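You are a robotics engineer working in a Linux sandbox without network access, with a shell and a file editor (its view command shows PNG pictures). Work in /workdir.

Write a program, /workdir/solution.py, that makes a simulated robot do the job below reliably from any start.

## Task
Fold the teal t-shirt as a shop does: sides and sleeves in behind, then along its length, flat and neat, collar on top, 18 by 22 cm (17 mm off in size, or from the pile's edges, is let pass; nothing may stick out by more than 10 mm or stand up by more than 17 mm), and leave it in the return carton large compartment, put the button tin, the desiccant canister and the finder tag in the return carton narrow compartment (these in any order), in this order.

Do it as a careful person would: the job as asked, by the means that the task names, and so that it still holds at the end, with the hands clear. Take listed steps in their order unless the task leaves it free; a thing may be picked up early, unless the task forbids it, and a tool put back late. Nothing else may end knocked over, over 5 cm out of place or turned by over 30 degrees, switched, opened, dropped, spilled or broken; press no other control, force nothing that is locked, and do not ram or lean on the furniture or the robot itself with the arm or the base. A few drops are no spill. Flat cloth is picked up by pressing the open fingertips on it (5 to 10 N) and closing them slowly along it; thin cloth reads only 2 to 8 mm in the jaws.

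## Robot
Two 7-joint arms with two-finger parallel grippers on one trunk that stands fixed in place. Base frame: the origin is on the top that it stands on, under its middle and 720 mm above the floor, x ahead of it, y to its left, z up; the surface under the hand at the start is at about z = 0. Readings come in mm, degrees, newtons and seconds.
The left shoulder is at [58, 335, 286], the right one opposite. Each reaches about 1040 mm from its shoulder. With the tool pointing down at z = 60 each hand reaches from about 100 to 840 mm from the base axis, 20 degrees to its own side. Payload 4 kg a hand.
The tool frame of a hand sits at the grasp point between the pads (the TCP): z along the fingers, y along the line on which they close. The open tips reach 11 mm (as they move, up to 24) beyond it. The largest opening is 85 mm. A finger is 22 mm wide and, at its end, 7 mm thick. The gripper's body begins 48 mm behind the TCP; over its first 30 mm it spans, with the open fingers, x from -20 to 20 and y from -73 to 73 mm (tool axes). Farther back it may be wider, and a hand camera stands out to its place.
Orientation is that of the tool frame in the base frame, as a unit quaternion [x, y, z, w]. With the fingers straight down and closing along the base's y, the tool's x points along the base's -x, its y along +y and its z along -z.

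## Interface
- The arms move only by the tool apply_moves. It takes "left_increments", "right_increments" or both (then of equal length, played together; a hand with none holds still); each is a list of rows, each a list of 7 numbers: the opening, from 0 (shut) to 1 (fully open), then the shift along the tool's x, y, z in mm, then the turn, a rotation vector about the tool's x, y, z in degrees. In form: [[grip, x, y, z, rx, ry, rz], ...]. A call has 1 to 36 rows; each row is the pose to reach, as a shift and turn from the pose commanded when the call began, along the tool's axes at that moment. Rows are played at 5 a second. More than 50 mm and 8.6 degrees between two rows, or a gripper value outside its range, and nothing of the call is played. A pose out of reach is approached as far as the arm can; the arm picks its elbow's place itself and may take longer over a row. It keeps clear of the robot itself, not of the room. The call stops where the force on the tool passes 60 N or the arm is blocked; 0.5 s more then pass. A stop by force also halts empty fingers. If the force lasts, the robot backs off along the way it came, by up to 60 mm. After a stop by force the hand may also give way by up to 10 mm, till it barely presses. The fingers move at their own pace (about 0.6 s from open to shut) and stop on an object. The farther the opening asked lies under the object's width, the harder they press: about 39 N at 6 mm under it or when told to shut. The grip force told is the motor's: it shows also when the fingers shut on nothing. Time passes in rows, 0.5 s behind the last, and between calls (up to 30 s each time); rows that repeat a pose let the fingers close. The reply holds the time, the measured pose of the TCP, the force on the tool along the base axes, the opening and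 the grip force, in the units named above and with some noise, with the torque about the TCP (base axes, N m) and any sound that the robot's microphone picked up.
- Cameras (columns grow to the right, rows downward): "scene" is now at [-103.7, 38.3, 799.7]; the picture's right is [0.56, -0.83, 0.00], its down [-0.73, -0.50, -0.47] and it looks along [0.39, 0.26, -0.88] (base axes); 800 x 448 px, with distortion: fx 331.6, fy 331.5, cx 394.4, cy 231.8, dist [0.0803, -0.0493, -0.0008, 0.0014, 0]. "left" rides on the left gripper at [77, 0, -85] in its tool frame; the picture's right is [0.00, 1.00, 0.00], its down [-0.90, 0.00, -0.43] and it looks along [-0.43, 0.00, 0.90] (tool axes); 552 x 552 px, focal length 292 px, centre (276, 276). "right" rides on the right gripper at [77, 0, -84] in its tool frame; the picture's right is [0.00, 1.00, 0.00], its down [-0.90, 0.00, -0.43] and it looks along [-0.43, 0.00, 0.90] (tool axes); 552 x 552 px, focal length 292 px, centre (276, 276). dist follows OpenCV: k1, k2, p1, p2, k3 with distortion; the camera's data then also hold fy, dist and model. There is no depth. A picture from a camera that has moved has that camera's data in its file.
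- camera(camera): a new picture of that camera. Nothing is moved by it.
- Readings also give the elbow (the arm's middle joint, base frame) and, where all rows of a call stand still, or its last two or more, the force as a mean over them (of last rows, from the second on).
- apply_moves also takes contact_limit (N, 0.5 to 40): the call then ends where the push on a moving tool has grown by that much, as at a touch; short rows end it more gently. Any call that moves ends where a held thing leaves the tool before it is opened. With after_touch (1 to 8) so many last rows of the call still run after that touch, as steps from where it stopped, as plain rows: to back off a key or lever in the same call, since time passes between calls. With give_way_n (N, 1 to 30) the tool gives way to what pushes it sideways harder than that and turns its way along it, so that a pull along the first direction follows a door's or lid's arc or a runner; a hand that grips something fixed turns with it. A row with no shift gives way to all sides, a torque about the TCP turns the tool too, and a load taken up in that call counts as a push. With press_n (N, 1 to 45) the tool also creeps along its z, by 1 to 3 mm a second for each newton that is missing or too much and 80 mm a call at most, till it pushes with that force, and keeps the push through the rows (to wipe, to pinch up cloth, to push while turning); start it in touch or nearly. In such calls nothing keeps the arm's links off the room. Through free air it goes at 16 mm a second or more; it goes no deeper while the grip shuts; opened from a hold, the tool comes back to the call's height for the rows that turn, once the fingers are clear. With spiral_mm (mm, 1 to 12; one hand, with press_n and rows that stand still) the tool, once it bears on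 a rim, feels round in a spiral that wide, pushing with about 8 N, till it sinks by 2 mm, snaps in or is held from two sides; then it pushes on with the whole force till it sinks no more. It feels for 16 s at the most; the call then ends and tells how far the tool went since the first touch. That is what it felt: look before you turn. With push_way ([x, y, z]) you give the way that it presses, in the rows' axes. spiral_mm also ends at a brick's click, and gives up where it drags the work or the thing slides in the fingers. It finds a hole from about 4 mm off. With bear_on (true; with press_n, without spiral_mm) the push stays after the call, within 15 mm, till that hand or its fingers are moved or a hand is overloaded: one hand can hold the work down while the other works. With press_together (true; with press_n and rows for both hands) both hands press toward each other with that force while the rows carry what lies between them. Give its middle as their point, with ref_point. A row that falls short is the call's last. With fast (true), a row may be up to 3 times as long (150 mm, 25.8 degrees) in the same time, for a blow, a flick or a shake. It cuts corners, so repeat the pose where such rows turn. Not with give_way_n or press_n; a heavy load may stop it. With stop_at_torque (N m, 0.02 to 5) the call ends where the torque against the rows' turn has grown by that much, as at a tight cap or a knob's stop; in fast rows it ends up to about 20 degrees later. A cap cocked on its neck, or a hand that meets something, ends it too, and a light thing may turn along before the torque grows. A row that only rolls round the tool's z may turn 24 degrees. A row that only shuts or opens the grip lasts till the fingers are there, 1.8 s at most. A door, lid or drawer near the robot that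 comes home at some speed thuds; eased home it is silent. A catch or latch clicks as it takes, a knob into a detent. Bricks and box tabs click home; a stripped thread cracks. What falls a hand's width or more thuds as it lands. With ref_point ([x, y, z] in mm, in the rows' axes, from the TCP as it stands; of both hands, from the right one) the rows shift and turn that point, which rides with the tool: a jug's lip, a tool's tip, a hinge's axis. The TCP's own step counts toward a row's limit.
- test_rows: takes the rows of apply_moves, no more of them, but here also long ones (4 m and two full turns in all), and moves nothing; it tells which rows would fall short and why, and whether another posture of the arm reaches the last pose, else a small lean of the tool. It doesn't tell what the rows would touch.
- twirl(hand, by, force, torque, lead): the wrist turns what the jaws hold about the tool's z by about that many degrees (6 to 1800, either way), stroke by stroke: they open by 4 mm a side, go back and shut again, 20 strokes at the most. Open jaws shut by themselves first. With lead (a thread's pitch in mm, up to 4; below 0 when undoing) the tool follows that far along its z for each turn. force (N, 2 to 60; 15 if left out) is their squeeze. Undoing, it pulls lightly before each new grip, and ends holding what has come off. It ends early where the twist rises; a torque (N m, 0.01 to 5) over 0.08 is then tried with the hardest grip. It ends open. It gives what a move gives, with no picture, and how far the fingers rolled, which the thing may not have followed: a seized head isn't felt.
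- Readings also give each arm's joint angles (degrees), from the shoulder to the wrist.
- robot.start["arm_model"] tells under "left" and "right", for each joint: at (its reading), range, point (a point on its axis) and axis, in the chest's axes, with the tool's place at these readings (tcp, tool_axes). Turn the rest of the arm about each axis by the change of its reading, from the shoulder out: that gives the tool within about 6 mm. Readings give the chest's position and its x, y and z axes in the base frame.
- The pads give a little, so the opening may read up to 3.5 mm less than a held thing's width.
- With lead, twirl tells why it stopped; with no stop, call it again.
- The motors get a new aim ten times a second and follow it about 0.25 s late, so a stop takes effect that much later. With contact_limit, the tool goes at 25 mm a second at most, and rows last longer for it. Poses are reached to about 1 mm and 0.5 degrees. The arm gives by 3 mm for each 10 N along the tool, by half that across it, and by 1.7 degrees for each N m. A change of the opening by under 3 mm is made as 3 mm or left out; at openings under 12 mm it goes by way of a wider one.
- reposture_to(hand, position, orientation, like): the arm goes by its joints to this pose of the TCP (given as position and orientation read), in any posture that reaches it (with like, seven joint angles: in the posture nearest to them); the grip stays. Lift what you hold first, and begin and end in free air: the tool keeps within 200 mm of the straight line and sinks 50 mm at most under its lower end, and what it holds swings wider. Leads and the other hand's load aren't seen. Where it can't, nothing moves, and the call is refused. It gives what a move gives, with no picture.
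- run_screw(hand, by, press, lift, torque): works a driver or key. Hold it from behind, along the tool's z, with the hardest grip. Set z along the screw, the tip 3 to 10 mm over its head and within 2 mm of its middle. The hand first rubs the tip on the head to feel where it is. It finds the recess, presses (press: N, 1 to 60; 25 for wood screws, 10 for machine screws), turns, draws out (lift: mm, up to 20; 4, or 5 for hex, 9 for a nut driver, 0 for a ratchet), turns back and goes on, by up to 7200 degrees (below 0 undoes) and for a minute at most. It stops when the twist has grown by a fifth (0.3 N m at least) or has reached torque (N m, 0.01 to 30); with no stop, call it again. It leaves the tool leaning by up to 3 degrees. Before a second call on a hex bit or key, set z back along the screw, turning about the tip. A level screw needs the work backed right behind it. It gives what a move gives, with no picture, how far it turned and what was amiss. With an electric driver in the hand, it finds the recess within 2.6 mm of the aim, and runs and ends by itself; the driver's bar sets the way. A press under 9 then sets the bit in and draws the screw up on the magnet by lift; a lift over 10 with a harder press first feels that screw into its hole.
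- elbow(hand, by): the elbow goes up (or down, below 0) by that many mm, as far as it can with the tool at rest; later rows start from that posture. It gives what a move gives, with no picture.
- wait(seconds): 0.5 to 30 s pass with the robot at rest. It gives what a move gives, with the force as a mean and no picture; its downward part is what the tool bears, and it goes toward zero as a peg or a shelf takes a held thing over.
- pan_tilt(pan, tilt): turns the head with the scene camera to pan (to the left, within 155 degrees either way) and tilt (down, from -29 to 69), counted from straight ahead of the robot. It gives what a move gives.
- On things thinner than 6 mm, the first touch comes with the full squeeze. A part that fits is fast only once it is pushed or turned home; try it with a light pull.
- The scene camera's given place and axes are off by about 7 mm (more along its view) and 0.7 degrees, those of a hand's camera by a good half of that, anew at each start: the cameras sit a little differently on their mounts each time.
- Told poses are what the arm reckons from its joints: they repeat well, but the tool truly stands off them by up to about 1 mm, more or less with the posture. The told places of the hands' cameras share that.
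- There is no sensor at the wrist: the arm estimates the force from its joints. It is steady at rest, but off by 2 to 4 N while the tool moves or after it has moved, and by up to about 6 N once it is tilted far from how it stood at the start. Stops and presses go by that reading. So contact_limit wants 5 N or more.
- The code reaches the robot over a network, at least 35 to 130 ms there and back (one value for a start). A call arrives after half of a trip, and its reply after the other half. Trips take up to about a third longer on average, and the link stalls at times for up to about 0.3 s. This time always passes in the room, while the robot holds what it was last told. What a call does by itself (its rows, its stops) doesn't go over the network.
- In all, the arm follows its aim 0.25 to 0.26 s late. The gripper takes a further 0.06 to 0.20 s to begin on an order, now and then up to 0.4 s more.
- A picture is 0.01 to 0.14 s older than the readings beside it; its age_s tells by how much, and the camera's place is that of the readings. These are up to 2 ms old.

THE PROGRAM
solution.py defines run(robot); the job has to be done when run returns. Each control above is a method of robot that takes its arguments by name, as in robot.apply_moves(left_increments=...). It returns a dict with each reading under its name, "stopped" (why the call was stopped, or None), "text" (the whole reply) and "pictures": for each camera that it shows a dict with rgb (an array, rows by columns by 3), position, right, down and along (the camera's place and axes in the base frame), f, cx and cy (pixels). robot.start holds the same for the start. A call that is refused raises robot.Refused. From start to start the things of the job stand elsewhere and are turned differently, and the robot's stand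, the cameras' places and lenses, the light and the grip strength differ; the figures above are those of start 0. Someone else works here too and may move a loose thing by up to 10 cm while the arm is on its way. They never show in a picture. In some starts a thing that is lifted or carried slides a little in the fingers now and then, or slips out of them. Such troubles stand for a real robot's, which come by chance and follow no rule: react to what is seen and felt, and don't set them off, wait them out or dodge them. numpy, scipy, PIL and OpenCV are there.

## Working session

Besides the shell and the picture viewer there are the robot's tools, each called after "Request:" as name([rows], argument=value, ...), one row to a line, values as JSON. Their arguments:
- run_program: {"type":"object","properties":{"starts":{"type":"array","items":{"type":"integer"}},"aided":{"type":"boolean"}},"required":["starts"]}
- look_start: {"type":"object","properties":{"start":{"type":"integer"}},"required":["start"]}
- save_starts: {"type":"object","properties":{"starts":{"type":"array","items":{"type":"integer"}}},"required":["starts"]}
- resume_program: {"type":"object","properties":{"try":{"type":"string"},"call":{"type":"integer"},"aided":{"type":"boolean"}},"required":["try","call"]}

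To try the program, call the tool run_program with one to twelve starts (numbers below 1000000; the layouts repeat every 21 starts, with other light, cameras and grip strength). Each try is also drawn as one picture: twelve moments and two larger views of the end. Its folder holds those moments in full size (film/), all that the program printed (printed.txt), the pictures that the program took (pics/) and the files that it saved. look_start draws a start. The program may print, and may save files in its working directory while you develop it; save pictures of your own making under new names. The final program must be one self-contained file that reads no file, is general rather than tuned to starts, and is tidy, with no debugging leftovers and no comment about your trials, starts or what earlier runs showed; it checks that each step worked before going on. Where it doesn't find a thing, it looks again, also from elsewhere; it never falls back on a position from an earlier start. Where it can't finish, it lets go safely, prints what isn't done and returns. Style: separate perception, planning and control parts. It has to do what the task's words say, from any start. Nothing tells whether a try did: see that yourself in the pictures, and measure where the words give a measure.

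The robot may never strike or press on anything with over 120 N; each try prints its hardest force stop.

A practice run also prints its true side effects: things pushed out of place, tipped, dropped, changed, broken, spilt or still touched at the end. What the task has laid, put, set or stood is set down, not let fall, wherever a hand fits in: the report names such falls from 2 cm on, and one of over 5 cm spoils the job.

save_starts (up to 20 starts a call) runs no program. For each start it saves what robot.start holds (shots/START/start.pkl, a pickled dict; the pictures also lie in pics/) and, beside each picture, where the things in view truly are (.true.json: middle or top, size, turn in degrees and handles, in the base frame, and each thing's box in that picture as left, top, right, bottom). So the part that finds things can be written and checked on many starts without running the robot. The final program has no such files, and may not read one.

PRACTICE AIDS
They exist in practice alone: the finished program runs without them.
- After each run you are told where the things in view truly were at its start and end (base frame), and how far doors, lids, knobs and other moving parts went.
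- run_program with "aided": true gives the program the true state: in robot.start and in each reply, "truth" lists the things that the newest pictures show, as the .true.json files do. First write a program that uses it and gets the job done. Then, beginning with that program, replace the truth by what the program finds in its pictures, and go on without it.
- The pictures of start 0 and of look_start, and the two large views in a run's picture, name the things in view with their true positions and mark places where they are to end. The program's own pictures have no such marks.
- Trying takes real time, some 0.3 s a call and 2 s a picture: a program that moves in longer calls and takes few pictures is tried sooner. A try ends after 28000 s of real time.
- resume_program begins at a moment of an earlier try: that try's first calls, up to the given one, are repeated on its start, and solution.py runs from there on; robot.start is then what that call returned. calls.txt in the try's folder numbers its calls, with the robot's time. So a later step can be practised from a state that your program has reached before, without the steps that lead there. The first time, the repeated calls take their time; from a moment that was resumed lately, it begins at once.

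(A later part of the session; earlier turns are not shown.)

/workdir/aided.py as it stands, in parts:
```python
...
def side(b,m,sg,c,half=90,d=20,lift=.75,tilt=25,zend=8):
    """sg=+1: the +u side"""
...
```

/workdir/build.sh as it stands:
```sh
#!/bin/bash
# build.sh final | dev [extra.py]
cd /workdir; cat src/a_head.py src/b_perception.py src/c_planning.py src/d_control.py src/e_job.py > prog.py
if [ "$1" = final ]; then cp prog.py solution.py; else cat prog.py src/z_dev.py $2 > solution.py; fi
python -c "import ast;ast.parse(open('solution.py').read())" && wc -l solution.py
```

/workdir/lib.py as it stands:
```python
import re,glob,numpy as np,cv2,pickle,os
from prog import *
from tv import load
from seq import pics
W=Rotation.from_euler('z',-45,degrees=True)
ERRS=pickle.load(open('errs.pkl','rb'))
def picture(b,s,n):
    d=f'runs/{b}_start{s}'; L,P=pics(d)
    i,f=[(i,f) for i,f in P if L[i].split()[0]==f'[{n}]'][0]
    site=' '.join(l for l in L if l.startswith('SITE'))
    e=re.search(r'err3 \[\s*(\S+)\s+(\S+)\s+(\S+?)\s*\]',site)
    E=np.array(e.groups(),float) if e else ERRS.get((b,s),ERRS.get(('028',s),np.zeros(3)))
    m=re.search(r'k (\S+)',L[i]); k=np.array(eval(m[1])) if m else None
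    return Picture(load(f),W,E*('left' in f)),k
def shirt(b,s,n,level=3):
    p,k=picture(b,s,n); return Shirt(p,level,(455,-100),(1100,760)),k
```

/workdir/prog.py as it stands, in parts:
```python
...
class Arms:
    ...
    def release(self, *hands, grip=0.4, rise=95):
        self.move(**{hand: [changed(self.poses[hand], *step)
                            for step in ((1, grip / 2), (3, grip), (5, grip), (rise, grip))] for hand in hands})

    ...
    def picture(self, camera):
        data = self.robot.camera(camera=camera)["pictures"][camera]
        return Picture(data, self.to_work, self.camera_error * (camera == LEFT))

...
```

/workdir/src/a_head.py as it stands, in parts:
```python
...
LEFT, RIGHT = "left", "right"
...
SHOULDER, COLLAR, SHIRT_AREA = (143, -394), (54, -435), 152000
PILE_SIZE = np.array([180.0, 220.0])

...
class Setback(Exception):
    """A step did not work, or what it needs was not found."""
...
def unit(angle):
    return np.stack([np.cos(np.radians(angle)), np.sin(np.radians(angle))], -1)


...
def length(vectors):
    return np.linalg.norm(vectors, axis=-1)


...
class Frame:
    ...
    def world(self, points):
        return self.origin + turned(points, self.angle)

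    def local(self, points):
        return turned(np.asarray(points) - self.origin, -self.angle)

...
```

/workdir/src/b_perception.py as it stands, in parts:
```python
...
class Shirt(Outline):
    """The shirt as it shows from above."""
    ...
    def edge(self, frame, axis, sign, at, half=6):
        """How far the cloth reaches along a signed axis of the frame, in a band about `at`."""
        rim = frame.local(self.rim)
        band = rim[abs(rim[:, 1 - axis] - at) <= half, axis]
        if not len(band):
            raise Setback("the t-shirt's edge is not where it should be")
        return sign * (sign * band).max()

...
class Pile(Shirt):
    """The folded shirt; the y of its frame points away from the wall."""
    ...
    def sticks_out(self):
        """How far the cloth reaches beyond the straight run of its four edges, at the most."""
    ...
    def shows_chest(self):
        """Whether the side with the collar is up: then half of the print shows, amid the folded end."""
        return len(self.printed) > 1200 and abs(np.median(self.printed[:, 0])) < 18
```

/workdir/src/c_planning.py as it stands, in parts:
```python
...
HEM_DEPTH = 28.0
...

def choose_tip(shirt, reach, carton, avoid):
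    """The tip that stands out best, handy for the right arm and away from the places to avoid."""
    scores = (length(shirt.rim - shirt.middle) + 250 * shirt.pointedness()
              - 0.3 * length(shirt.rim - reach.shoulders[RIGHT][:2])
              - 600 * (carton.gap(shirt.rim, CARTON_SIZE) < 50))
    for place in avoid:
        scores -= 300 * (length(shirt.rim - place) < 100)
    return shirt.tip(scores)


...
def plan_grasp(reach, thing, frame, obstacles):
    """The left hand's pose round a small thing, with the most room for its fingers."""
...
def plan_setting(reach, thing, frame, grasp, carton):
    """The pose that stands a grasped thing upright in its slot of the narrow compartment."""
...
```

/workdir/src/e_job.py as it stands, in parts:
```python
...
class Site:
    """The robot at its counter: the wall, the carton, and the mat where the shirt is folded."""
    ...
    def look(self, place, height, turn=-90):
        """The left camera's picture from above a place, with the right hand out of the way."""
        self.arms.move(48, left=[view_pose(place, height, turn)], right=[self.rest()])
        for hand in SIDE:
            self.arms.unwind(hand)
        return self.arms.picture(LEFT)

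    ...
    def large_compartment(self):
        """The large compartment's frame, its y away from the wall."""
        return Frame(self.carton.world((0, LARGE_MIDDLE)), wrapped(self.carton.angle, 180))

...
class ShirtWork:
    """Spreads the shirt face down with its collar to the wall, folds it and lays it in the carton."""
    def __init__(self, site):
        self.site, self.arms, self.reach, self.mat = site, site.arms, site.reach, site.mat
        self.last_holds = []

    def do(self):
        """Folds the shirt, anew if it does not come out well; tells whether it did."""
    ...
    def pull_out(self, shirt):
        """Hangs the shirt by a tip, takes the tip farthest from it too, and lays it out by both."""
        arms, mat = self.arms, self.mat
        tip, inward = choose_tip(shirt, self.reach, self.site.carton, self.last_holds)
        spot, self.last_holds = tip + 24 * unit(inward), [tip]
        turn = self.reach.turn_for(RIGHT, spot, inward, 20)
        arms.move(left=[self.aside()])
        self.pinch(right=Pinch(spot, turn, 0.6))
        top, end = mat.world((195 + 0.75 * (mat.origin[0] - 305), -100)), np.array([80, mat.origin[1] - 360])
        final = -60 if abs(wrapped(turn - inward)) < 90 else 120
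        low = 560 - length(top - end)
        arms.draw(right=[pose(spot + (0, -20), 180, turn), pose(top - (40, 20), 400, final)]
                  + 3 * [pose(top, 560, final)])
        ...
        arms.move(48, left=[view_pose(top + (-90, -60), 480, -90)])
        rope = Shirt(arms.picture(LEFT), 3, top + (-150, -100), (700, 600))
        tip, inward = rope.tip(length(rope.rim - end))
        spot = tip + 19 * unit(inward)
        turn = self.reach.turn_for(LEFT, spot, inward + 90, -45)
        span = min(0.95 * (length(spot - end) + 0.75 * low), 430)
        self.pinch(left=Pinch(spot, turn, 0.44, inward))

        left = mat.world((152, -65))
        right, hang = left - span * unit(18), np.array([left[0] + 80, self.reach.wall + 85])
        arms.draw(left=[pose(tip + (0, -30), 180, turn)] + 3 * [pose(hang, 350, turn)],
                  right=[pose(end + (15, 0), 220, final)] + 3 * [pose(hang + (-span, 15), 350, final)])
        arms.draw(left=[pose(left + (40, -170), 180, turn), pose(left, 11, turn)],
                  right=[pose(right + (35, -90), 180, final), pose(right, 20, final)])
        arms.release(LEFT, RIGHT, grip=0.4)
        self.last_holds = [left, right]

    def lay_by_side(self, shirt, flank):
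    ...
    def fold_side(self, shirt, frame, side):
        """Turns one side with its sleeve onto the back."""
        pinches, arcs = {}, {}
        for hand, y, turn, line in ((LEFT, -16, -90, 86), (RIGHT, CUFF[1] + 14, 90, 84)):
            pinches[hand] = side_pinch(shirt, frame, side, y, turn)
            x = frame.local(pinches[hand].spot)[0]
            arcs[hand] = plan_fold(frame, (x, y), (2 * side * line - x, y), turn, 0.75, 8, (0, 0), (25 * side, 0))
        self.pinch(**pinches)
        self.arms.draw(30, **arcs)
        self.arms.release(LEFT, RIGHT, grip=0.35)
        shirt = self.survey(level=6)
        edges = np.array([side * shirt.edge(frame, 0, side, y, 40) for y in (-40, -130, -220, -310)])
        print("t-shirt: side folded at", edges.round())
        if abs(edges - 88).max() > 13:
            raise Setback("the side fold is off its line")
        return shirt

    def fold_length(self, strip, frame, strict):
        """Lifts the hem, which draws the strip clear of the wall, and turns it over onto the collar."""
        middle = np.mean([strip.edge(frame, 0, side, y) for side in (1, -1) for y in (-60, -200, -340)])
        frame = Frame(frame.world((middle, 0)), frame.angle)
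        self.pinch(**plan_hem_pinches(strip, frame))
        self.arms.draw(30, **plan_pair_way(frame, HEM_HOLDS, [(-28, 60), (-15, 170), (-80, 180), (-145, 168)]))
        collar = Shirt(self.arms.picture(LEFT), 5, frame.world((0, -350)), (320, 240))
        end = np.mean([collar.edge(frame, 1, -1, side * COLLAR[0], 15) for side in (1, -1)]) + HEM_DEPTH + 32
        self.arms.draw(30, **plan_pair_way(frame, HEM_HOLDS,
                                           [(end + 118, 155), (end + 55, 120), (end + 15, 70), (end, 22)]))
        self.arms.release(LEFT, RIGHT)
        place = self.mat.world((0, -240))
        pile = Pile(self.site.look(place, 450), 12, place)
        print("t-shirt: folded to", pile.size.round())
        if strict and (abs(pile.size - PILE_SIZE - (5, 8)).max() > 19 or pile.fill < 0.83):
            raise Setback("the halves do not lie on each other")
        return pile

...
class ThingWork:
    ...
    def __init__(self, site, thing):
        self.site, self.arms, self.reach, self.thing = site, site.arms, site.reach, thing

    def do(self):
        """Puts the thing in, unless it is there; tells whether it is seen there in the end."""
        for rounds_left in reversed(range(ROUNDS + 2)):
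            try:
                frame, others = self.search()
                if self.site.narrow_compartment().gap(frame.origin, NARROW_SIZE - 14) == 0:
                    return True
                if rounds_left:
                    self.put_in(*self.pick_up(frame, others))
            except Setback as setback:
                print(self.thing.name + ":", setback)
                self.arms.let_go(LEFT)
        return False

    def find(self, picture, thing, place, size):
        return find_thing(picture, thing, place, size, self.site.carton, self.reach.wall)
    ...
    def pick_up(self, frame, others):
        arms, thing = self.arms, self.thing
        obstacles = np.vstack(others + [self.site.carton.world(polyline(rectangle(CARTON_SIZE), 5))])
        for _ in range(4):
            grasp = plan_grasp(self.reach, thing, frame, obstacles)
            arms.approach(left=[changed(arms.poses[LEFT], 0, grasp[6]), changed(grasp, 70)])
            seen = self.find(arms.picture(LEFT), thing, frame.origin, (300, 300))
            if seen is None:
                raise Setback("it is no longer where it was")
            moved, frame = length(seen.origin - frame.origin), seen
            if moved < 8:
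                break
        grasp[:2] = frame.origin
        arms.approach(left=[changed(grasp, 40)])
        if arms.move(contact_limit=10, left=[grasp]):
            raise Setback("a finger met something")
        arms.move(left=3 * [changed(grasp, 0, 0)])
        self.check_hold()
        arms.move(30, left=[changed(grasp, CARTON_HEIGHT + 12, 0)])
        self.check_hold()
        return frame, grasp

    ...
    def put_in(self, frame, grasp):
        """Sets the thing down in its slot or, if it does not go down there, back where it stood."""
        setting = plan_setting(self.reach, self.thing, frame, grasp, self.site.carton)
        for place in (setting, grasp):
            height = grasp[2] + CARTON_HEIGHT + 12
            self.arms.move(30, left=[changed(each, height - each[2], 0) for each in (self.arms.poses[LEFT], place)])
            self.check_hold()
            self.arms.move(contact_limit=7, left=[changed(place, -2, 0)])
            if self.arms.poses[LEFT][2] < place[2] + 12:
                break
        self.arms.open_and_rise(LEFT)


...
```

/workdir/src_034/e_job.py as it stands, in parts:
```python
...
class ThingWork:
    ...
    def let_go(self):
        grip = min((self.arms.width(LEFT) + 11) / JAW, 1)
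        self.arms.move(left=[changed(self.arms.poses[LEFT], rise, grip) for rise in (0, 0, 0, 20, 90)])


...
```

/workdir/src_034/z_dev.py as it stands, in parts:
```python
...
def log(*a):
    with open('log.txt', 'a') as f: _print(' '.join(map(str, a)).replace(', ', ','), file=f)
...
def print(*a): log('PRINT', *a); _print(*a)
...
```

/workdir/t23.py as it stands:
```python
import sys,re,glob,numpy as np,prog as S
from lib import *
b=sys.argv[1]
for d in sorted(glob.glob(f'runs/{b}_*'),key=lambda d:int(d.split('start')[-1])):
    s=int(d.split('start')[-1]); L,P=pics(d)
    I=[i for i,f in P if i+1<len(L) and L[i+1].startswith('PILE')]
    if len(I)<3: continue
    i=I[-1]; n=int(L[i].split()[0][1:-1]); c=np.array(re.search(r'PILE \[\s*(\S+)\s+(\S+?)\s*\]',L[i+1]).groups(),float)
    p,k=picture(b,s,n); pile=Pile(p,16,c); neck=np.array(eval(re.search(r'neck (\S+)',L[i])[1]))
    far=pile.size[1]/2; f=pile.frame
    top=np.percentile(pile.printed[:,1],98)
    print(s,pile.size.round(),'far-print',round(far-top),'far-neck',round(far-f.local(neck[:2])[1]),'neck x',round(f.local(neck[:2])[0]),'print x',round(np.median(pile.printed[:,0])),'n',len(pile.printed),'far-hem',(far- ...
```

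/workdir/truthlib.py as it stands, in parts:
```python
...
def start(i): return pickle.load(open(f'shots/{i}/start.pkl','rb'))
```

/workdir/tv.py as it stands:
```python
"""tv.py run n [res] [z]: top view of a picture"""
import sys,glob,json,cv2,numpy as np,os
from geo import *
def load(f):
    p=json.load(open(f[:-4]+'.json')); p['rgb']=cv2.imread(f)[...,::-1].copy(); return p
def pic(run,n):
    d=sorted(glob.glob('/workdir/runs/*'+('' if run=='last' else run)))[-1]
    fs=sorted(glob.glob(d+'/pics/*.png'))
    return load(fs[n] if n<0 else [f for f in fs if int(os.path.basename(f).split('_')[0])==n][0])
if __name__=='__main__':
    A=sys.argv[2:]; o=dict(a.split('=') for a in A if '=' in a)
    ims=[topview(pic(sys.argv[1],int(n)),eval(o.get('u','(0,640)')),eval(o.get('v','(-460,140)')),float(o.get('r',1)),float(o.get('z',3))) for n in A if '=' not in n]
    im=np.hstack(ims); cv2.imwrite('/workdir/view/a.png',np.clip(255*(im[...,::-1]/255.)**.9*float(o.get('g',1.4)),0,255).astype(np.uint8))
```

View /workdir/view/a.png

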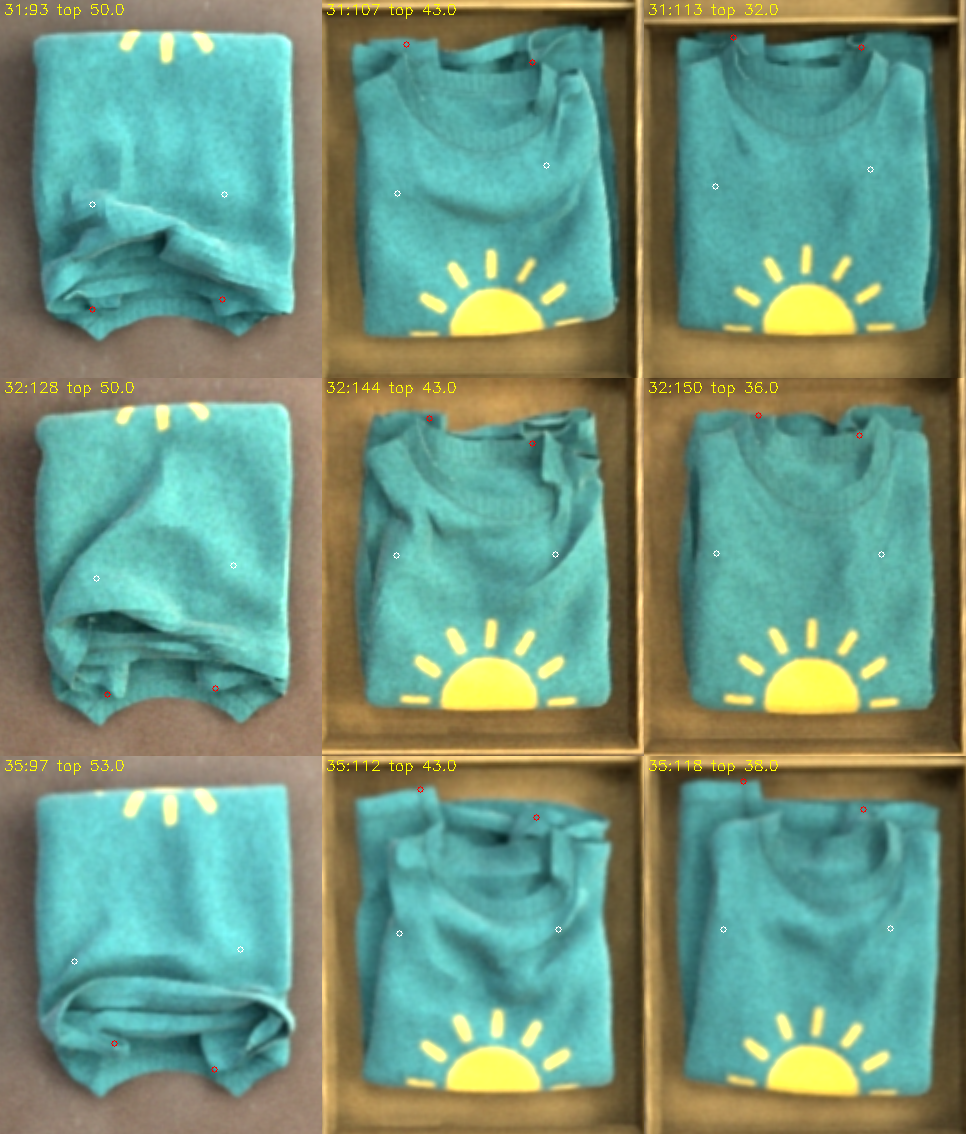

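```bash
cd /workdir && cp -r src src_035 && python - <<'E'
import re
def sub(f,a,b):
    s=open(f).read(); assert s.count(a)==1,(f,a,s.count(a)); open(f,'w').write(s.replace(a,b))
J='src/e_job.py';P='src/c_planning.py';B='src/b_perception.py';A='src/a_head.py'
sub(J,'''        edges = np.array([side * shirt.edge(frame, 0, side, y, 40) for y in (-40, -130, -220, -310)])
        print("t-shirt: side folded at", edges.round())
        if abs(edges - 88).max() > 13:
            raise Setback("the side fold is off its line")
''','''        reaches = [[each * shirt.edge(frame, 0, each, y, 40) for y in (-40, -130, -220, -310)]
                   for each in {1, side}]
        if abs(np.mean(reaches, 0) - 88).max() > (13 if side > 0 else 9):
            raise Setback("the side fold is off its line")
''')
sub(J,'''        collar = Shirt(self.arms.picture(LEFT), 5, frame.world((0, -350)), (320, 240))
        end = np.mean([collar.edge(frame, 1, -1, side * COLLAR[0], 15) for side in (1, -1)]) + HEM_DEPTH + 32
''','''        collar = Shirt(self.arms.picture(LEFT), 3, frame.world((0, -350)), (320, 240))
        end = collar.edge(frame, 1, -1, 0, 4) + HEM_DEPTH + 16
''')
sub(J,'''        self.last_holds = []

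    def do(self):''','''        self.hints, self.pulls = [], 0

    def do(self):''')
sub(J,'''self.site.carton, self.last_holds)
        spot, self.last_holds = tip + 24 * unit(inward), [tip]''','''self.site.carton, self.hints)
        spot, self.hints = tip + 24 * unit(inward), [(tip, -1)]''')
sub(J,'''        left = mat.world((152, -65))
        right, hang = left - span * unit(18), np.array([left[0] + 80, self.reach.wall + 85])
''','''        lack = 50 - self.site.room
        left = mat.world((152 - 2 * lack, -65))
        right, hang = left - span * unit(18 + 0.3 * lack), np.array([left[0] + 80, self.reach.wall + 85])
''')
sub(J,'''        self.last_holds = [left, right]
''','''        self.pulls += 1
        self.hints = [(left, 1 if self.pulls % 3 else -1), (right, -1)]
''')
sub(J,'''        self.last_holds = []
        self.arms.release(LEFT, RIGHT)
        return way''','''        self.hints, self.pulls = [], 0
        self.arms.release(LEFT, RIGHT)
        return way''')
sub(P,'''def choose_tip(shirt, reach, carton, avoid):
    """The tip that stands out best, handy for the right arm and away from the places to avoid."""''','''def choose_tip(shirt, reach, carton, hints):
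    """The tip that stands out best, handy for the right arm; hints are places to seek (1) or shun (-1)."""''')
sub(P,'''    for place in avoid:
        scores -= 300 * (length(shirt.rim - place) < 100)''','''    for place, liking in hints:
        scores += 300 * liking * (length(shirt.rim - place) < 100)''')
sub(B,'''        """Whether the side with the collar is up: then half of the print shows, amid the folded end."""
        return len(self.printed) > 1200 and abs(np.median(self.printed[:, 0])) < 18''','''        """Whether the half with the collar lies squarely on top, as told by the place of its print."""
        if len(self.printed) < 1200:
            return False
        across, along = self.printed.T
        from_end = self.size[1] / 2 - np.percentile(along, 98)
        return abs(np.median(across)) < 14 and abs(from_end - COLLAR_TO_PRINT) < 8''')
sub(A,'''PILE_SIZE = ''','''COLLAR_TO_PRINT = 158
PILE_SIZE = ''')
sub(J,'''self.site, self.arms, self.reach, self.thing = site, site.arms, site.reach, thing
''','''self.site, self.arms, self.reach = site, site.arms, site.reach
        self.thing = self.shape = thing
''')
sub(J,'''                self.arms.let_go(LEFT)
        return False''','''                self.arms.let_go(LEFT)
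                # From now on, allow for its having fallen on its side.
                self.shape = self.thing._replace(length=max(self.thing.length, self.thing.height))
        return False''')
sub(J,"grasp = plan_grasp(self.reach, thing, frame, obstacles)","grasp = plan_grasp(self.reach, self.shape, frame, obstacles)")
sub(J,"plan_setting(self.reach, self.thing, frame","plan_setting(self.reach, self.shape, frame")
E
grep -n "last_holds" src/*.py; cat mock4.py | head -60
```

```text
"""mock of the whole job with canned pictures, chosen by the calling step"""
import solution as S, glob, os, numpy as np, sys, inspect, time
from mock import Mock
from tv import load
from seq import pics
if os.path.exists('log.txt'): os.remove('log.txt')
def G(b,st):
    L,P=pics(f'runs/{b}_start{st}'); return {int(L[i].split()[0][1:-1]):f for i,f in P if 'left' in f}
A=G('028',15); K=sorted(A); print(K); R='runs/034_start15/pics/%03d_left.png'
seq={'calibrate':[A[K[0]],A[K[1]],A[K[2]]],'spread':[A[K[3]],A[27],A[37],A[44],A[52],A[59]],'fold_side':[A[66],A[73]],'fold_length':[R%110,R%117]}
class M(Mock):
    def camera(s,camera):
        if camera=='scene': return s.start
        st=[f.function for f in inspect.stack(0)]
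        if 'see_pile' in st or 'stereo' in st: f=R%141
        elif 'see_carton' in st: f=A[K[1]]
        else:
            k=next((k for k in seq if k in st),None); f=(seq[k].pop(0) if len(seq[k])>1 else seq[k][0]) if k else A[K[1]]
        return {'pictures':{camera:load(f)}}
orig=S.Reach.settled
def st(self,hand,w,slack=0,level=False):
    p=orig(self,hand,w,slack,level); e=self.strain(hand,p[:3],p[3],p[None,4:6])[0]
    if e>max(slack,2): S.log('   STRAIN',hand,np.round(p),round(e))
    return p
S.Reach.settled=st; S.ThingWork.check_hold=lambda *a:None
t=time.time(); S.run(M(15,[])); print(time.time()-t)
```

```bash
cd /workdir && cat > x4.py <<'E'
SPREADING_STEPS, ROUNDS = 16, 3
_body = Shirt.body
def _b(s):
    f, m, w = r = _body(s)
    if not hasattr(s, 'logged'): s.logged = 1; log('BODY', f.origin.round(), round(f.angle, 1), 'miss', round(m,1), 'worst', round(w), 'area', len(s.points)//1000, 'span', round(np.ptp(f.local(s.rim)[:, 0])))
    return r
Shirt.body = _b
_pile = Pile.__init__
def _p(s, *a):
    _pile(s, *a); log('PILE', s.frame.origin.round(), round(s.frame.angle), s.size.round(), 'out', round(s.sticks_out()), 'fill', round(s.fill, 2), 'print', len(s.printed), s.shows_chest())
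Pile.__init__ = _p
def stereo(site):
    for x in (55, -55): site.look(site.large_compartment().world((x, 20)), 350)
_site = Site.__init__
FORCE = []
def _s(site, robot):
    _site(site, robot); e = site.arms.camera_error; log('SITE wall', site.reach.wall, 'carton', site.carton.origin.round(1), round(site.carton.angle,1), 'err3', e.round(1), 'frame', site.arms.to_work.as_rotvec(degrees=True)[2].round(1))
    if int(robot.start['pictures']['scene']['rgb'].sum()) % 3 == 0: FORCE.append(1)
Site.__init__ = _s
_lw = ShirtWork.lies_well
def _l(s):
    r = _lw(s)
    if 'do_job' != _inspect.stack(0)[1].function: stereo(s.site)
    if FORCE: FORCE.pop(); print('forced redo; was', r); return False
    return r
ShirtWork.lies_well = _l
E
./build.sh dev x4.py && python mock4.py 2>&1 | tail -12; grep -c . log.txt; grep "STRAIN\|PRINT\|Error" log.txt | head -20
```

```text
1372 solution.py
desiccant canister: the desiccant canister is not in view
desiccant canister: the desiccant canister is not in view
desiccant canister: the desiccant canister is not in view
desiccant canister: the desiccant canister is not in view
desiccant canister: the desiccant canister is not in view
desiccant canister: the desiccant canister is not in view
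desiccant canister: the desiccant canister is not in view
desiccant canister: the desiccant canister is not in view
desiccant canister: the desiccant canister is not in view
t-shirt: pile of 170 by 215 mm, 5 mm stick out
not done: button tin, desiccant canister, finder tag
29.2024188041687
1425
   STRAIN right [ 211. -355.    0.  -22.    0.    0.    0.] 2
PRINT t-shirt: folded to [178. 228.]
PRINT t-shirt: pile of 170 by 215 mm,5 mm stick out
PRINT forced redo; was True
PRINT t-shirt: folded to [178. 228.]
PRINT t-shirt: pile of 170 by 215 mm,5 mm stick out
PRINT desiccant canister: the desiccant canister is not in view
PRINT desiccant canister: the desiccant canister is not in view
PRINT desiccant canister: the desiccant canister is not in view
PRINT desiccant canister: the desiccant canister is not in view
PRINT desiccant canister: the desiccant canister is not in view
PRINT desiccant canister: the desiccant canister is not in view
PRINT desiccant canister: the desiccant canister is not in view
PRINT desiccant canister: the desiccant canister is not in view
PRINT desiccant canister: the desiccant canister is not in view
PRINT desiccant canister: the desiccant canister is not in view
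PRINT t-shirt: pile of 170 by 215 mm,5 mm stick out
PRINT not done: button tin,desiccant canister,finder tag
```

Request:
run_program(starts=[36,37,38,39,40,41,42,43,44,47,48,49], aided=true)

```text
start 36: the program ran to its end; ended at 327 s after 174 calls; force stops 0; side effects: none; picture: runs/036_start36/film.png
truly, at the start (base frame, mm): return carton large compartment top [518.0, 451.0, 4.0], turned -135.0 degrees; teal t-shirt middle [155.0, 125.0, 26.0], its own corners (two of the hem, then the upper outer ends) [[150.0, 107.0, 1.0], [206.0, 144.0, 1.0], [240.0, 168.0, 5.0], [85.0, 55.0, 1.0]], the middle of its top edge [270.0, 131.0, 1.0], 24% lying open; button tin middle [289.0, 440.0, 10.0], turned 89.0 degrees; return carton narrow compartment top [402.0, 566.0, 4.0], turned -135.0 degrees; desiccant canister middle [331.0, 630.0, 17.0], turned -127.0 degrees; finder tag middle [399.0, 709.0, 11.0], turned -155.0 degrees
truly, at the end (base frame, mm): return carton large compartment top [518.0, 451.0, 4.0], turned -135.0 degrees; teal t-shirt middle [520.0, 451.0, 15.0], its own corners (two of the hem, then the upper outer ends) [[419.0, 501.0, 15.0], [454.0, 551.0, 17.0], [464.0, 404.0, 17.0], [517.0, 479.0, 11.0]], the middle of its top edge [454.0, 521.0, 10.0], 27% lying open; button tin middle [356.0, 520.0, 14.0], turned 179.0 degrees; return carton narrow compartment top [402.0, 566.0, 4.0], turned -135.0 degrees; desiccant canister middle [455.0, 614.0, 21.0], turned -172.0 degrees; finder tag middle [407.0, 568.0, 15.0], turned 136.0 degrees; return carton middle [496.0, 472.0, 18.0], turned -135.0 degrees
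t-shirt: folded to [185. 225.]
the right arm keeps its posture: it found no way there; nothing moved
t-shirt: pile of 184 by 216 mm, 2 mm stick out
t-shirt: pile of 185 by 217 mm, 3 mm stick out
done

start 37: the program ran to its end; ended at 1218 s after 538 calls; force stops 0; side effects: none; picture: runs/036_start37/film.png
truly, at the start (base frame, mm): return carton large compartment top [518.0, 451.0, 4.0], turned -135.0 degrees; teal t-shirt middle [204.0, 151.0, 26.0], its own corners (two of the hem, then the upper outer ends) [[206.0, 133.0, 1.0], [244.0, 188.0, 1.0], [267.0, 222.0, 5.0], [164.0, 60.0, 1.0]], the middle of its top edge [309.0, 199.0, 1.0], 24% lying open; button tin middle [187.0, 457.0, 10.0], turned -161.0 degrees; return carton narrow compartment top [402.0, 566.0, 4.0], turned -135.0 degrees; desiccant canister middle [262.0, 491.0, 17.0], turned 120.0 degrees; finder tag middle [400.0, 694.0, 11.0], turned -29.0 degrees
truly, at the end (base frame, mm): return carton large compartment top [518.0, 451.0, 4.0], turned -135.0 degrees; teal t-shirt middle [477.0, 529.0, 28.0], its own corners (two of the hem, then the upper outer ends) [[410.0, 516.0, 16.0], [461.0, 555.0, 13.0], [427.0, 548.0, 37.0], [416.0, 619.0, 16.0]], the middle of its top edge [470.0, 597.0, 37.0], 21% lying open; button tin middle [360.0, 517.0, 14.0], turned -72.0 degrees; return carton narrow compartment top [403.0, 566.0, 4.0], turned -135.0 degrees; desiccant canister middle [452.0, 617.0, 21.0], turned 109.0 degrees; finder tag middle [398.0, 571.0, 22.0], turned -53.0 degrees; return carton middle [497.0, 472.0, 18.0], turned -135.0 degrees
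t-shirt: the right hand has no hold of the t-shirt
t-shirt: folded to [186. 227.]
t-shirt: pile of 183 by 217 mm, 6 mm stick out
forced redo; was True
t-shirt: folded to [190. 224.]
the right arm keeps its posture: it found no way there; nothing moved
t-shirt: pile of 187 by 218 mm, 4 mm stick out
desiccant canister: it is not in the fingers
t-shirt: pile of 211 by 218 mm, 35 mm stick out
not done: teal t-shirt

start 38: the program ran to its end; ended at 386 s after 203 calls; force stops 0; side effects: none; picture: runs/036_start38/film.png
truly, at the start (base frame, mm): return carton large compartment top [518.0, 451.0, 4.0], turned -135.0 degrees; teal t-shirt middle [135.0, 156.0, 25.0], its own corners (two of the hem, then the upper outer ends) [[137.0, 137.0, 1.0], [173.0, 194.0, 1.0], [195.0, 229.0, 5.0], [98.0, 64.0, 1.0]], the middle of its top edge [237.0, 208.0, 1.0], 24% lying open; button tin middle [250.0, 381.0, 10.0], turned 9.0 degrees; return carton narrow compartment top [402.0, 567.0, 4.0], turned -135.0 degrees; desiccant canister middle [329.0, 634.0, 17.0], turned 94.0 degrees; finder tag middle [430.0, 693.0, 11.0], turned 147.0 degrees
truly, at the end (base frame, mm): return carton large compartment top [518.0, 451.0, 4.0], turned -135.0 degrees; teal t-shirt middle [504.0, 460.0, 15.0], its own corners (two of the hem, then the upper outer ends) [[410.0, 510.0, 15.0], [451.0, 568.0, 14.0], [451.0, 426.0, 19.0], [509.0, 511.0, 13.0]], the middle of its top edge [430.0, 531.0, 12.0], 26% lying open; button tin middle [355.0, 521.0, 14.0], turned -67.0 degrees; return carton narrow compartment top [402.0, 567.0, 4.0], turned -135.0 degrees; desiccant canister middle [454.0, 615.0, 21.0], turned 49.0 degrees; finder tag middle [406.0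, 570.0, 15.0], turned 135.0 degrees; return carton middle [496.0, 473.0, 18.0], turned -135.0 degrees
t-shirt: folded to [185. 230.]
the right arm keeps its posture: it found no way there; nothing moved
t-shirt: pile of 185 by 214 mm, 2 mm stick out
t-shirt: pile of 185 by 215 mm, 3 mm stick out
done

start 39: the program ran to its end; ended at 349 s after 177 calls; force stops 0; side effects: none; picture: runs/036_start39/film.png
truly, at the start (base frame, mm): return carton large compartment top [518.0, 451.0, 4.0], turned -135.0 degrees; teal t-shirt middle [219.0, 171.0, 25.0], its own corners (two of the hem, then the upper outer ends) [[223.0, 153.0, 1.0], [253.0, 213.0, 1.0], [271.0, 251.0, 5.0], [193.0, 75.0, 1.0]], the middle of its top edge [315.0, 234.0, 1.0], 24% lying open; button tin middle [232.0, 490.0, 10.0], turned -169.0 degrees; return carton narrow compartment top [402.0, 567.0, 4.0], turned -135.0 degrees; desiccant canister middle [282.0, 551.0, 17.0], turned -150.0 degrees; finder tag middle [360.0, 655.0, 11.0], turned -138.0 degrees
truly, at the end (base frame, mm): return carton large compartment top [518.0, 451.0, 4.0], turned -135.0 degrees; teal t-shirt middle [503.0, 458.0, 15.0], its own corners (two of the hem, then the upper outer ends) [[413.0, 523.0, 15.0], [458.0, 570.0, 15.0], [451.0, 428.0, 17.0], [523.0, 505.0, 13.0]], the middle of its top edge [431.0, 532.0, 11.0], 25% lying open; button tin middle [355.0, 520.0, 14.0], turned -79.0 degrees; return carton narrow compartment top [402.0, 567.0, 4.0], turned -135.0 degrees; desiccant canister middle [458.0, 610.0, 21.0], turned 164.0 degrees; finder tag middle [409.0, 567.0, 15.0], turned 136.0 degrees; return carton middle [496.0, 473.0, 18.0], turned -135.0 degrees
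t-shirt: folded to [183. 227.]
t-shirt: pile of 188 by 217 mm, 6 mm stick out
t-shirt: pile of 188 by 216 mm, 7 mm stick out
done

start 40: the program ran to its end; ended at 340 s after 170 calls; force stops 0; side effects: none; picture: runs/036_start40/film.png
truly, at the start (base frame, mm): return carton large compartment top [518.0, 451.0, 4.0], turned -135.0 degrees; teal t-shirt middle [229.0, 179.0, 26.0], its own corners (two of the hem, then the upper outer ends) [[229.0, 160.0, 1.0], [271.0, 213.0, 1.0], [297.0, 245.0, 5.0], [182.0, 91.0, 1.0]], the middle of its top edge [336.0, 220.0, 1.0], 24% lying open; button tin middle [268.0, 465.0, 10.0], turned -124.0 degrees; return carton narrow compartment top [402.0, 566.0, 4.0], turned -135.0 degrees; desiccant canister middle [307.0, 591.0, 17.0], turned -10.0 degrees; finder tag middle [437.0, 698.0, 11.0], turned 130.0 degrees; return carton middle [496.0, 472.0, 18.0], turned -135.0 degrees; grey plug middle [784.0, 482.0, 7.0], turned -135.0 degrees
truly, at the end (base frame, mm): return carton large compartment top [518.0, 451.0, 4.0], turned -135.0 degrees; teal t-shirt middle [529.0, 445.0, 15.0], its own corners (two of the hem, then the upper outer ends) [[421.0, 491.0, 13.0], [473.0, 539.0, 12.0], [467.0, 410.0, 21.0], [544.0, 493.0, 18.0]], the middle of its top edge [458.0, 516.0, 10.0], 26% lying open; button tin middle [356.0, 518.0, 14.0], turned -170.0 degrees; return carton narrow compartment top [402.0, 567.0, 4.0], turned -135.0 degrees; desiccant canister middle [454.0, 612.0, 21.0], turned -56.0 degrees; finder tag middle [406.0, 567.0, 15.0], turned 135.0 degrees; return carton middle [496.0, 472.0, 18.0], turned -135.0 degrees
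t-shirt: folded to [179. 232.]
t-shirt: pile of 183 by 214 mm, 8 mm stick out
t-shirt: pile of 184 by 214 mm, 7 mm stick out
done

start 41: the program ran to its end; ended at 333 s after 177 calls; force stops 0; side effects: none; picture: runs/036_start41/film.png
truly, at the start (base frame, mm): return carton large compartment top [518.0, 451.0, 4.0], turned -135.0 degrees; teal t-shirt middle [165.0, 149.0, 26.0], its own corners (two of the hem, then the upper outer ends) [[157.0, 132.0, 1.0], [217.0, 161.0, 1.0], [255.0, 179.0, 5.0], [85.0, 90.0, 1.0]], the middle of its top edge [280.0, 139.0, 1.0], 24% lying open; button tin middle [180.0, 406.0, 10.0], turned 117.0 degrees; return carton narrow compartment top [402.0, 566.0, 4.0], turned -135.0 degrees; desiccant canister middle [223.0, 499.0, 17.0], turned 153.0 degrees; finder tag middle [401.0, 713.0, 11.0], turned 132.0 degrees
truly, at the end (base frame, mm): return carton large compartment top [518.0, 451.0, 4.0], turned -135.0 degrees; teal t-shirt middle [515.0, 456.0, 15.0], its own corners (two of the hem, then the upper outer ends) [[412.0, 503.0, 11.0], [468.0, 556.0, 11.0], [469.0, 435.0, 20.0], [542.0, 505.0, 19.0]], the middle of its top edge [439.0, 528.0, 8.0], 26% lying open; button tin middle [355.0, 520.0, 14.0], turned 57.0 degrees; return carton narrow compartment top [402.0, 567.0, 4.0], turned -135.0 degrees; desiccant canister middle [452.0, 616.0, 21.0], turned 69.0 degrees; finder tag middle [405.0, 568.0, 15.0], turned 134.0 degrees; return carton middle [496.0, 472.0, 18.0], turned -135.0 degrees
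t-shirt: folded to [194. 232.]
t-shirt: pile of 189 by 222 mm, 8 mm stick out
t-shirt: pile of 190 by 223 mm, 9 mm stick out
done

start 42: the program ran to its end; ended at 348 s after 179 calls; force stops 0; side effects: none; picture: runs/036_start42/film.png
truly, at the start (base frame, mm): return carton large compartment top [518.0, 451.0, 4.0], turned -135.0 degrees; teal t-shirt middle [139.0, 152.0, 26.0], its own corners (two of the hem, then the upper outer ends) [[131.0, 135.0, 1.0], [192.0, 163.0, 1.0], [230.0, 181.0, 5.0], [59.0, 95.0, 1.0]], the middle of its top edge [254.0, 140.0, 1.0], 24% lying open; button tin middle [223.0, 417.0, 10.0], turned -147.0 degrees; return carton narrow compartment top [402.0, 566.0, 4.0], turned -135.0 degrees; desiccant canister middle [329.0, 627.0, 17.0], turned -123.0 degrees; finder tag middle [372.0, 667.0, 11.0], turned 142.0 degrees; return carton middle [496.0, 472.0, 18.0], turned -135.0 degrees
truly, at the end (base frame, mm): return carton large compartment top [518.0, 451.0, 4.0], turned -135.0 degrees; teal t-shirt middle [511.0, 456.0, 15.0], its own corners (two of the hem, then the upper outer ends) [[412.0, 513.0, 16.0], [450.0, 556.0, 15.0], [454.0, 421.0, 17.0], [521.0, 505.0, 19.0]], the middle of its top edge [439.0, 524.0, 10.0], 27% lying open; button tin middle [361.0, 514.0, 14.0], turned 161.0 degrees; return carton narrow compartment top [402.0, 567.0, 4.0], turned -135.0 degrees; desiccant canister middle [456.0, 611.0, 21.0], turned 180.0 degrees; finder tag middle [406.0, 567.0, 15.0], turned 134.0 degrees; return carton middle [496.0, 472.0, 18.0], turned -135.0 degrees
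t-shirt: folded to [183. 225.]
t-shirt: pile of 182 by 219 mm, 5 mm stick out
t-shirt: pile of 181 by 218 mm, 4 mm stick out
done

start 43: the program ran to its end; ended at 382 s after 202 calls; force stops 0; side effects: none; picture: runs/036_start43/film.png
truly, at the start (base frame, mm): return carton large compartment top [518.0, 451.0, 4.0], turned -135.0 degrees; teal t-shirt middle [219.0, 157.0, 26.0], its own corners (two of the hem, then the upper outer ends) [[216.0, 138.0, 1.0], [267.0, 181.0, 1.0], [300.0, 208.0, 5.0], [156.0, 80.0, 1.0]], the middle of its top edge [333.0, 174.0, 1.0], 24% lying open; button tin middle [224.0, 462.0, 10.0], turned -16.0 degrees; return carton narrow compartment top [402.0, 567.0, 4.0], turned -135.0 degrees; desiccant canister middle [258.0, 539.0, 17.0], turned 75.0 degrees; finder tag middle [378.0, 688.0, 11.0], turned -171.0 degrees
truly, at the end (base frame, mm): return carton large compartment top [518.0, 451.0, 4.0], turned -135.0 degrees; teal t-shirt middle [525.0, 449.0, 14.0], its own corners (two of the hem, then the upper outer ends) [[414.0, 489.0, 21.0], [474.0, 557.0, 11.0], [468.0, 410.0, 20.0], [538.0, 498.0, 12.0]], the middle of its top edge [453.0, 522.0, 13.0], 27% lying open; button tin middle [357.0, 520.0, 14.0], turned -91.0 degrees; return carton narrow compartment top [402.0, 567.0, 4.0], turned -135.0 degrees; desiccant canister middle [454.0, 614.0, 21.0], turned 34.0 degrees; finder tag middle [405.0, 571.0, 15.0], turned 135.0 degrees; return carton middle [496.0, 473.0, 18.0], turned -135.0 degrees
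t-shirt: folded to [188. 229.]
t-shirt: pile of 187 by 221 mm, 9 mm stick out
t-shirt: pile of 187 by 220 mm, 8 mm stick out
done

start 44: the program ran to its end; ended at 822 s after 388 calls; force stops 0; side effects: none; picture: runs/036_start44/film.png
truly, at the start (base frame, mm): return carton large compartment top [518.0, 451.0, 4.0], turned -135.0 degrees; teal t-shirt middle [181.0, 120.0, 26.0], its own corners (two of the hem, then the upper outer ends) [[183.0, 102.0, 1.0], [221.0, 157.0, 1.0], [245.0, 191.0, 5.0], [141.0, 30.0, 1.0]], the middle of its top edge [286.0, 168.0, 1.0], 24% lying open; button tin middle [271.0, 558.0, 10.0], turned -47.0 degrees; return carton narrow compartment top [402.0, 567.0, 4.0], turned -135.0 degrees; desiccant canister middle [386.0, 659.0, 17.0], turned 51.0 degrees; finder tag middle [413.0, 710.0, 11.0], turned -126.0 degrees; return carton middle [496.0, 473.0, 18.0], turned -135.0 degrees
truly, at the end (base frame, mm): return carton large compartment top [518.0, 451.0, 4.0], turned -135.0 degrees; teal t-shirt middle [513.0, 451.0, 14.0], its own corners (two of the hem, then the upper outer ends) [[413.0, 507.0, 15.0], [459.0, 542.0, 14.0], [463.0, 426.0, 17.0], [536.0, 509.0, 13.0]], the middle of its top edge [437.0, 522.0, 12.0], 26% lying open; button tin middle [356.0, 518.0, 14.0], turned -106.0 degrees; return carton narrow compartment top [402.0, 567.0, 4.0], turned -135.0 degrees; desiccant canister middle [455.0, 613.0, 21.0], turned 6.0 degrees; finder tag middle [405.0, 568.0, 15.0], turned -44.0 degrees; return carton middle [496.0, 473.0, 18.0], turned -135.0 degrees
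t-shirt: folded to [195. 236.]
t-shirt: pile of 193 by 228 mm, 12 mm stick out
forced redo; was False
t-shirt: folded to [180. 230.]
t-shirt: pile of 183 by 220 mm, 6 mm stick out
button tin: it is not in the fingers
desiccant canister: it is no longer where it was
desiccant canister: it is no longer where it was
desiccant canister: it is no longer where it was
desiccant canister: it is no longer where it was
t-shirt: pile of 183 by 220 mm, 6 mm stick out
done

start 47: the program ran to its end; ended at 364 s after 194 calls; force stops 0; side effects: none; picture: runs/036_start47/film.png
truly, at the start (base frame, mm): return carton large compartment top [518.0, 451.0, 4.0], turned -135.0 degrees; teal t-shirt middle [221.0, 153.0, 26.0], its own corners (two of the hem, then the upper outer ends) [[213.0, 136.0, 1.0], [273.0, 164.0, 1.0], [311.0, 182.0, 5.0], [141.0, 94.0, 1.0]], the middle of its top edge [336.0, 142.0, 1.0], 24% lying open; button tin middle [236.0, 480.0, 10.0], turned -165.0 degrees; return carton narrow compartment top [402.0, 566.0, 4.0], turned -135.0 degrees; desiccant canister middle [255.0, 564.0, 17.0], turned -132.0 degrees; finder tag middle [395.0, 708.0, 11.0], turned 61.0 degrees
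truly, at the end (base frame, mm): return carton large compartment top [518.0, 451.0, 4.0], turned -135.0 degrees; teal t-shirt middle [517.0, 449.0, 15.0], its own corners (two of the hem, then the upper outer ends) [[426.0, 501.0, 14.0], [465.0, 550.0, 15.0], [461.0, 416.0, 18.0], [540.0, 507.0, 14.0]], the middle of its top edge [452.0, 523.0, 10.0], 26% lying open; button tin middle [356.0, 517.0, 14.0], turned -105.0 degrees; return carton narrow compartment top [402.0, 567.0, 4.0], turned -135.0 degrees; desiccant canister middle [457.0, 612.0, 21.0], turned -76.0 degrees; finder tag middle [406.0, 567.0, 15.0], turned 136.0 degrees; return carton middle [496.0, 472.0, 18.0], turned -135.0 degrees
t-shirt: folded to [185. 229.]
the right arm keeps its posture: it found no way there; nothing moved
t-shirt: pile of 185 by 215 mm, 4 mm stick out
button tin: it is not in the fingers
desiccant canister: it is no longer where it was
t-shirt: pile of 185 by 215 mm, 4 mm stick out
done

start 48: the program ran to its end; ended at 1111 s after 553 calls; force stops 0; side effects: none; picture: runs/036_start48/film.png
truly, at the start (base frame, mm): return carton large compartment top [518.0, 451.0, 4.0], turned -135.0 degrees; teal t-shirt middle [221.0, 209.0, 26.0], its own corners (two of the hem, then the upper outer ends) [[223.0, 191.0, 1.0], [261.0, 246.0, 1.0], [284.0, 281.0, 5.0], [181.0, 118.0, 1.0]], the middle of its top edge [325.0, 258.0, 1.0], 24% lying open; button tin middle [284.0, 584.0, 10.0], turned 64.0 degrees; return carton narrow compartment top [402.0, 567.0, 4.0], turned -135.0 degrees; desiccant canister middle [368.0, 623.0, 17.0], turned -152.0 degrees; finder tag middle [400.0, 688.0, 11.0], turned -67.0 degrees; return carton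 middle [496.0, 473.0, 18.0], turned -135.0 degrees
truly, at the end (base frame, mm): return carton large compartment top [518.0, 451.0, 4.0], turned -135.0 degrees; teal t-shirt middle [507.0, 453.0, 15.0], its own corners (two of the hem, then the upper outer ends) [[419.0, 522.0, 15.0], [458.0, 555.0, 14.0], [462.0, 436.0, 16.0], [530.0, 512.0, 13.0]], the middle of its top edge [436.0, 526.0, 15.0], 26% lying open; button tin middle [358.0, 519.0, 14.0], turned 17.0 degrees; return carton narrow compartment top [402.0, 567.0, 4.0], turned -135.0 degrees; desiccant canister middle [459.0, 610.0, 21.0], turned -138.0 degrees; finder tag middle [406.0, 569.0, 15.0], turned -45.0 degrees; return carton middle [496.0, 473.0, 18.0], turned -135.0 degrees
t-shirt: folded to [184. 231.]
t-shirt: pile of 185 by 217 mm, 8 mm stick out
forced redo; was True
t-shirt: the t-shirt would not lie flat
t-shirt: folded to [189. 229.]
t-shirt: pile of 187 by 217 mm, 8 mm stick out
t-shirt: pile of 187 by 218 mm, 8 mm stick out
done

start 49: the program ran to its end; ended at 1013 s after 538 calls; force stops 0; side effects: none; picture: runs/036_start49/film.png
truly, at the start (base frame, mm): return carton large compartment top [447.0, 380.0, 4.0], turned -135.0 degrees; teal t-shirt middle [144.0, 123.0, 26.0], its own corners (two of the hem, then the upper outer ends) [[142.0, 104.0, 1.0], [189.0, 151.0, 1.0], [219.0, 181.0, 5.0], [89.0, 40.0, 1.0]], the middle of its top edge [255.0, 151.0, 1.0], 24% lying open; button tin middle [169.0, 479.0, 10.0], turned 78.0 degrees; return carton narrow compartment top [331.0, 496.0, 4.0], turned -135.0 degrees; desiccant canister middle [248.0, 532.0, 17.0], turned 8.0 degrees; finder tag middle [339.0, 614.0, 11.0], turned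 57.0 degrees
truly, at the end (base frame, mm): return carton large compartment top [447.0, 380.0, 4.0], turned -135.0 degrees; teal t-shirt middle [306.0, 61.0, 4.0], its own corners (two of the hem, then the upper outer ends) [[42.0, 116.0, 11.0], [254.0, 312.0, 2.0], [545.0, 161.0, 3.0], [216.0, -188.0, 9.0]], the middle of its top edge [448.0, -73.0, 2.0], 96% lying open; button tin middle [169.0, 479.0, 10.0], turned 78.0 degrees; return carton narrow compartment top [331.0, 496.0, 4.0], turned -135.0 degrees; desiccant canister middle [248.0, 532.0, 17.0], turned 8.0 degrees; finder tag middle [339.0, 614.0, 11.0], turned 57.0 degrees; return carton middle [426.0, 402.0, 18.0], turned -135.0 degrees
t-shirt: stopped in row 8 (right hand): the held thing left the tool; the commanded pose is now the measured one
t-shirt: the left hand has no hold of the t-shirt
t-shirt: the left hand has no hold of the t-shirt
t-shirt: the fingers would come too near to the carton
t-shirt: the fingers would come too near to the carton
t-shirt: the fingers would come too near to the carton
t-shirt: the t-shirt would not lie flat
stopped: the t-shirt could not be folded
not done: teal t-shirt, button tin, desiccant canister, finder tag
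```

```bash
cd /workdir; python t23.py 036; python t20.py 036; rm -f view/a.png; python pl.py 036 z=1.4 c=[-1] k=4
```

```text
36 [185. 217.] far-print 164 far-neck 21 neck x 3 print x 8 n 2439 far-hem [ 9. -1.] hem x [-34.  26.] out 3 0.95
37 [211. 217.] far-print 113 far-neck 45 neck x 41 print x 49 n 1375 far-hem [93. 80.] hem x [-48.  15.] out 33 0.64
38 [185. 215.] far-print 154 far-neck 13 neck x -7 print x -2 n 2909 far-hem [14.  1.] hem x [-36.  34.] out 2 0.94
39 [188. 216.] far-print 159 far-neck 13 neck x -5 print x -7 n 2511 far-hem [6. 4.] hem x [-24.  41.] out 7 0.92
40 [184. 214.] far-print 157 far-neck 13 neck x 2 print x 2 n 2870 far-hem [5. 8.] hem x [-41.  30.] out 7 0.92
41 [190. 222.] far-print 158 far-neck 14 neck x -6 print x -6 n 3107 far-hem [12. 14.] hem x [-44.  34.] out 8 0.91
42 [181. 217.] far-print 161 far-neck 17 neck x -2 print x -1 n 2529 far-hem [5. 3.] hem x [-29.  28.] out 4 0.94
43 [187. 219.] far-print 158 far-neck 15 neck x -3 print x 2 n 3073 far-hem [12.  4.] hem x [-53.  37.] out 7 0.91
44 [183. 220.] far-print 160 far-neck 14 neck x -5 print x -4 n 2718 far-hem [ 8. 14.] hem x [-32.  25.] out 6 0.92
47 [184. 215.] far-print 158 far-neck 16 neck x 5 print x -1 n 2763 far-hem [13.  6.] hem x [-29.  34.] out 4 0.94
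48 [187. 217.] far-print 161 far-neck 14 neck x -6 print x -3 n 2354 far-hem [6. 7.] hem x [-21.  30.] out 7 0.9
36 strip [412 424] depth [18. 26.] ['2.7', '6.6'] hang [18 10] neck move 1 hand-neck [43 42] hem-neck [13  7] fold-neck 207.5 L 225. carry [44 37] ['6.6', '8.6'] END [11 22]
37 strip [403 415] depth [15. 24.] ['6.8', '2.9'] hang [15 -1] neck move 0 hand-neck [24 22] hem-neck [17 17] fold-neck 202.5 L 227. carry [29 26] ['6.4', '8.5'] END [-15 -24]
38 strip [417 425] depth [21. 29.] ['4.0', '7.2'] hang [19  7] neck move -1 hand-neck [47 47] hem-neck [18 15] fold-neck 214.0 L 230. carry [43 41] ['8.4', '9.6'] END [ 0 12]
39 strip [418 423] depth [20. 24.] ['3.2', '3.6'] hang [17 10] neck move 3 hand-neck [39 42] hem-neck [14 12] fold-neck 214.5 L 227. carry [44 44] ['8.8', '8.0'] END [7 8]
40 strip [412 413] depth [16. 24.] ['2.9', '7.2'] hang [20  7] neck move -1 hand-neck [48 45] hem-neck [13 23] fold-neck 208.0 L 232. carry [38 36] ['8.1', '8.4'] END [8 6]
41 strip [417 422] depth [18. 22.] ['2.7', '3.0'] hang [15  9] neck move 0 hand-neck [47 45] hem-neck [18 27] fold-neck 219.0 L 232. carry [42 44] ['7.6', '10.3'] END [ 1 -1]
42 strip [416 421] depth [22. 26.] ['3.4', '4.6'] hang [26  9] neck move 0 hand-neck [44 47] hem-neck [9 9] fold-neck 216.5 L 225. carry [40 42] ['8.0', '8.4'] END [11 15]
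43 strip [416 420] depth [18. 24.] ['3.2', '5.3'] hang [22  8] neck move 1 hand-neck [44 45] hem-neck [9 9] fold-neck 213.5 L 229. carry [39 41] ['7.1', '7.1'] END [ 4 10]
44 strip [417 406] depth [2. 6.] ['2.8', '3.2'] hang [16  3] neck move 0 hand-neck [51 50] hem-neck [18 42] fold-neck 225.0 L 236. carry [48 48] ['7.1', '8.1'] END [ 6 -1]
47 strip [414 424] depth [19. 25.] ['3.6', '8.4'] hang [15 -1] neck move 0 hand-neck [44 45] hem-neck [15 12] fold-neck 210.5 L 229. carry [39 40] ['8.4', '6.8'] END [ 3 10]
48 strip [415 422] depth [18. 28.] ['3.6', '7.1'] hang [22  4] neck move 0 hand-neck [44 40] hem-neck [13 24] fold-neck 208.5 L 231. carry [40 37] ['9.9', '9.2'] END [9 5]
```

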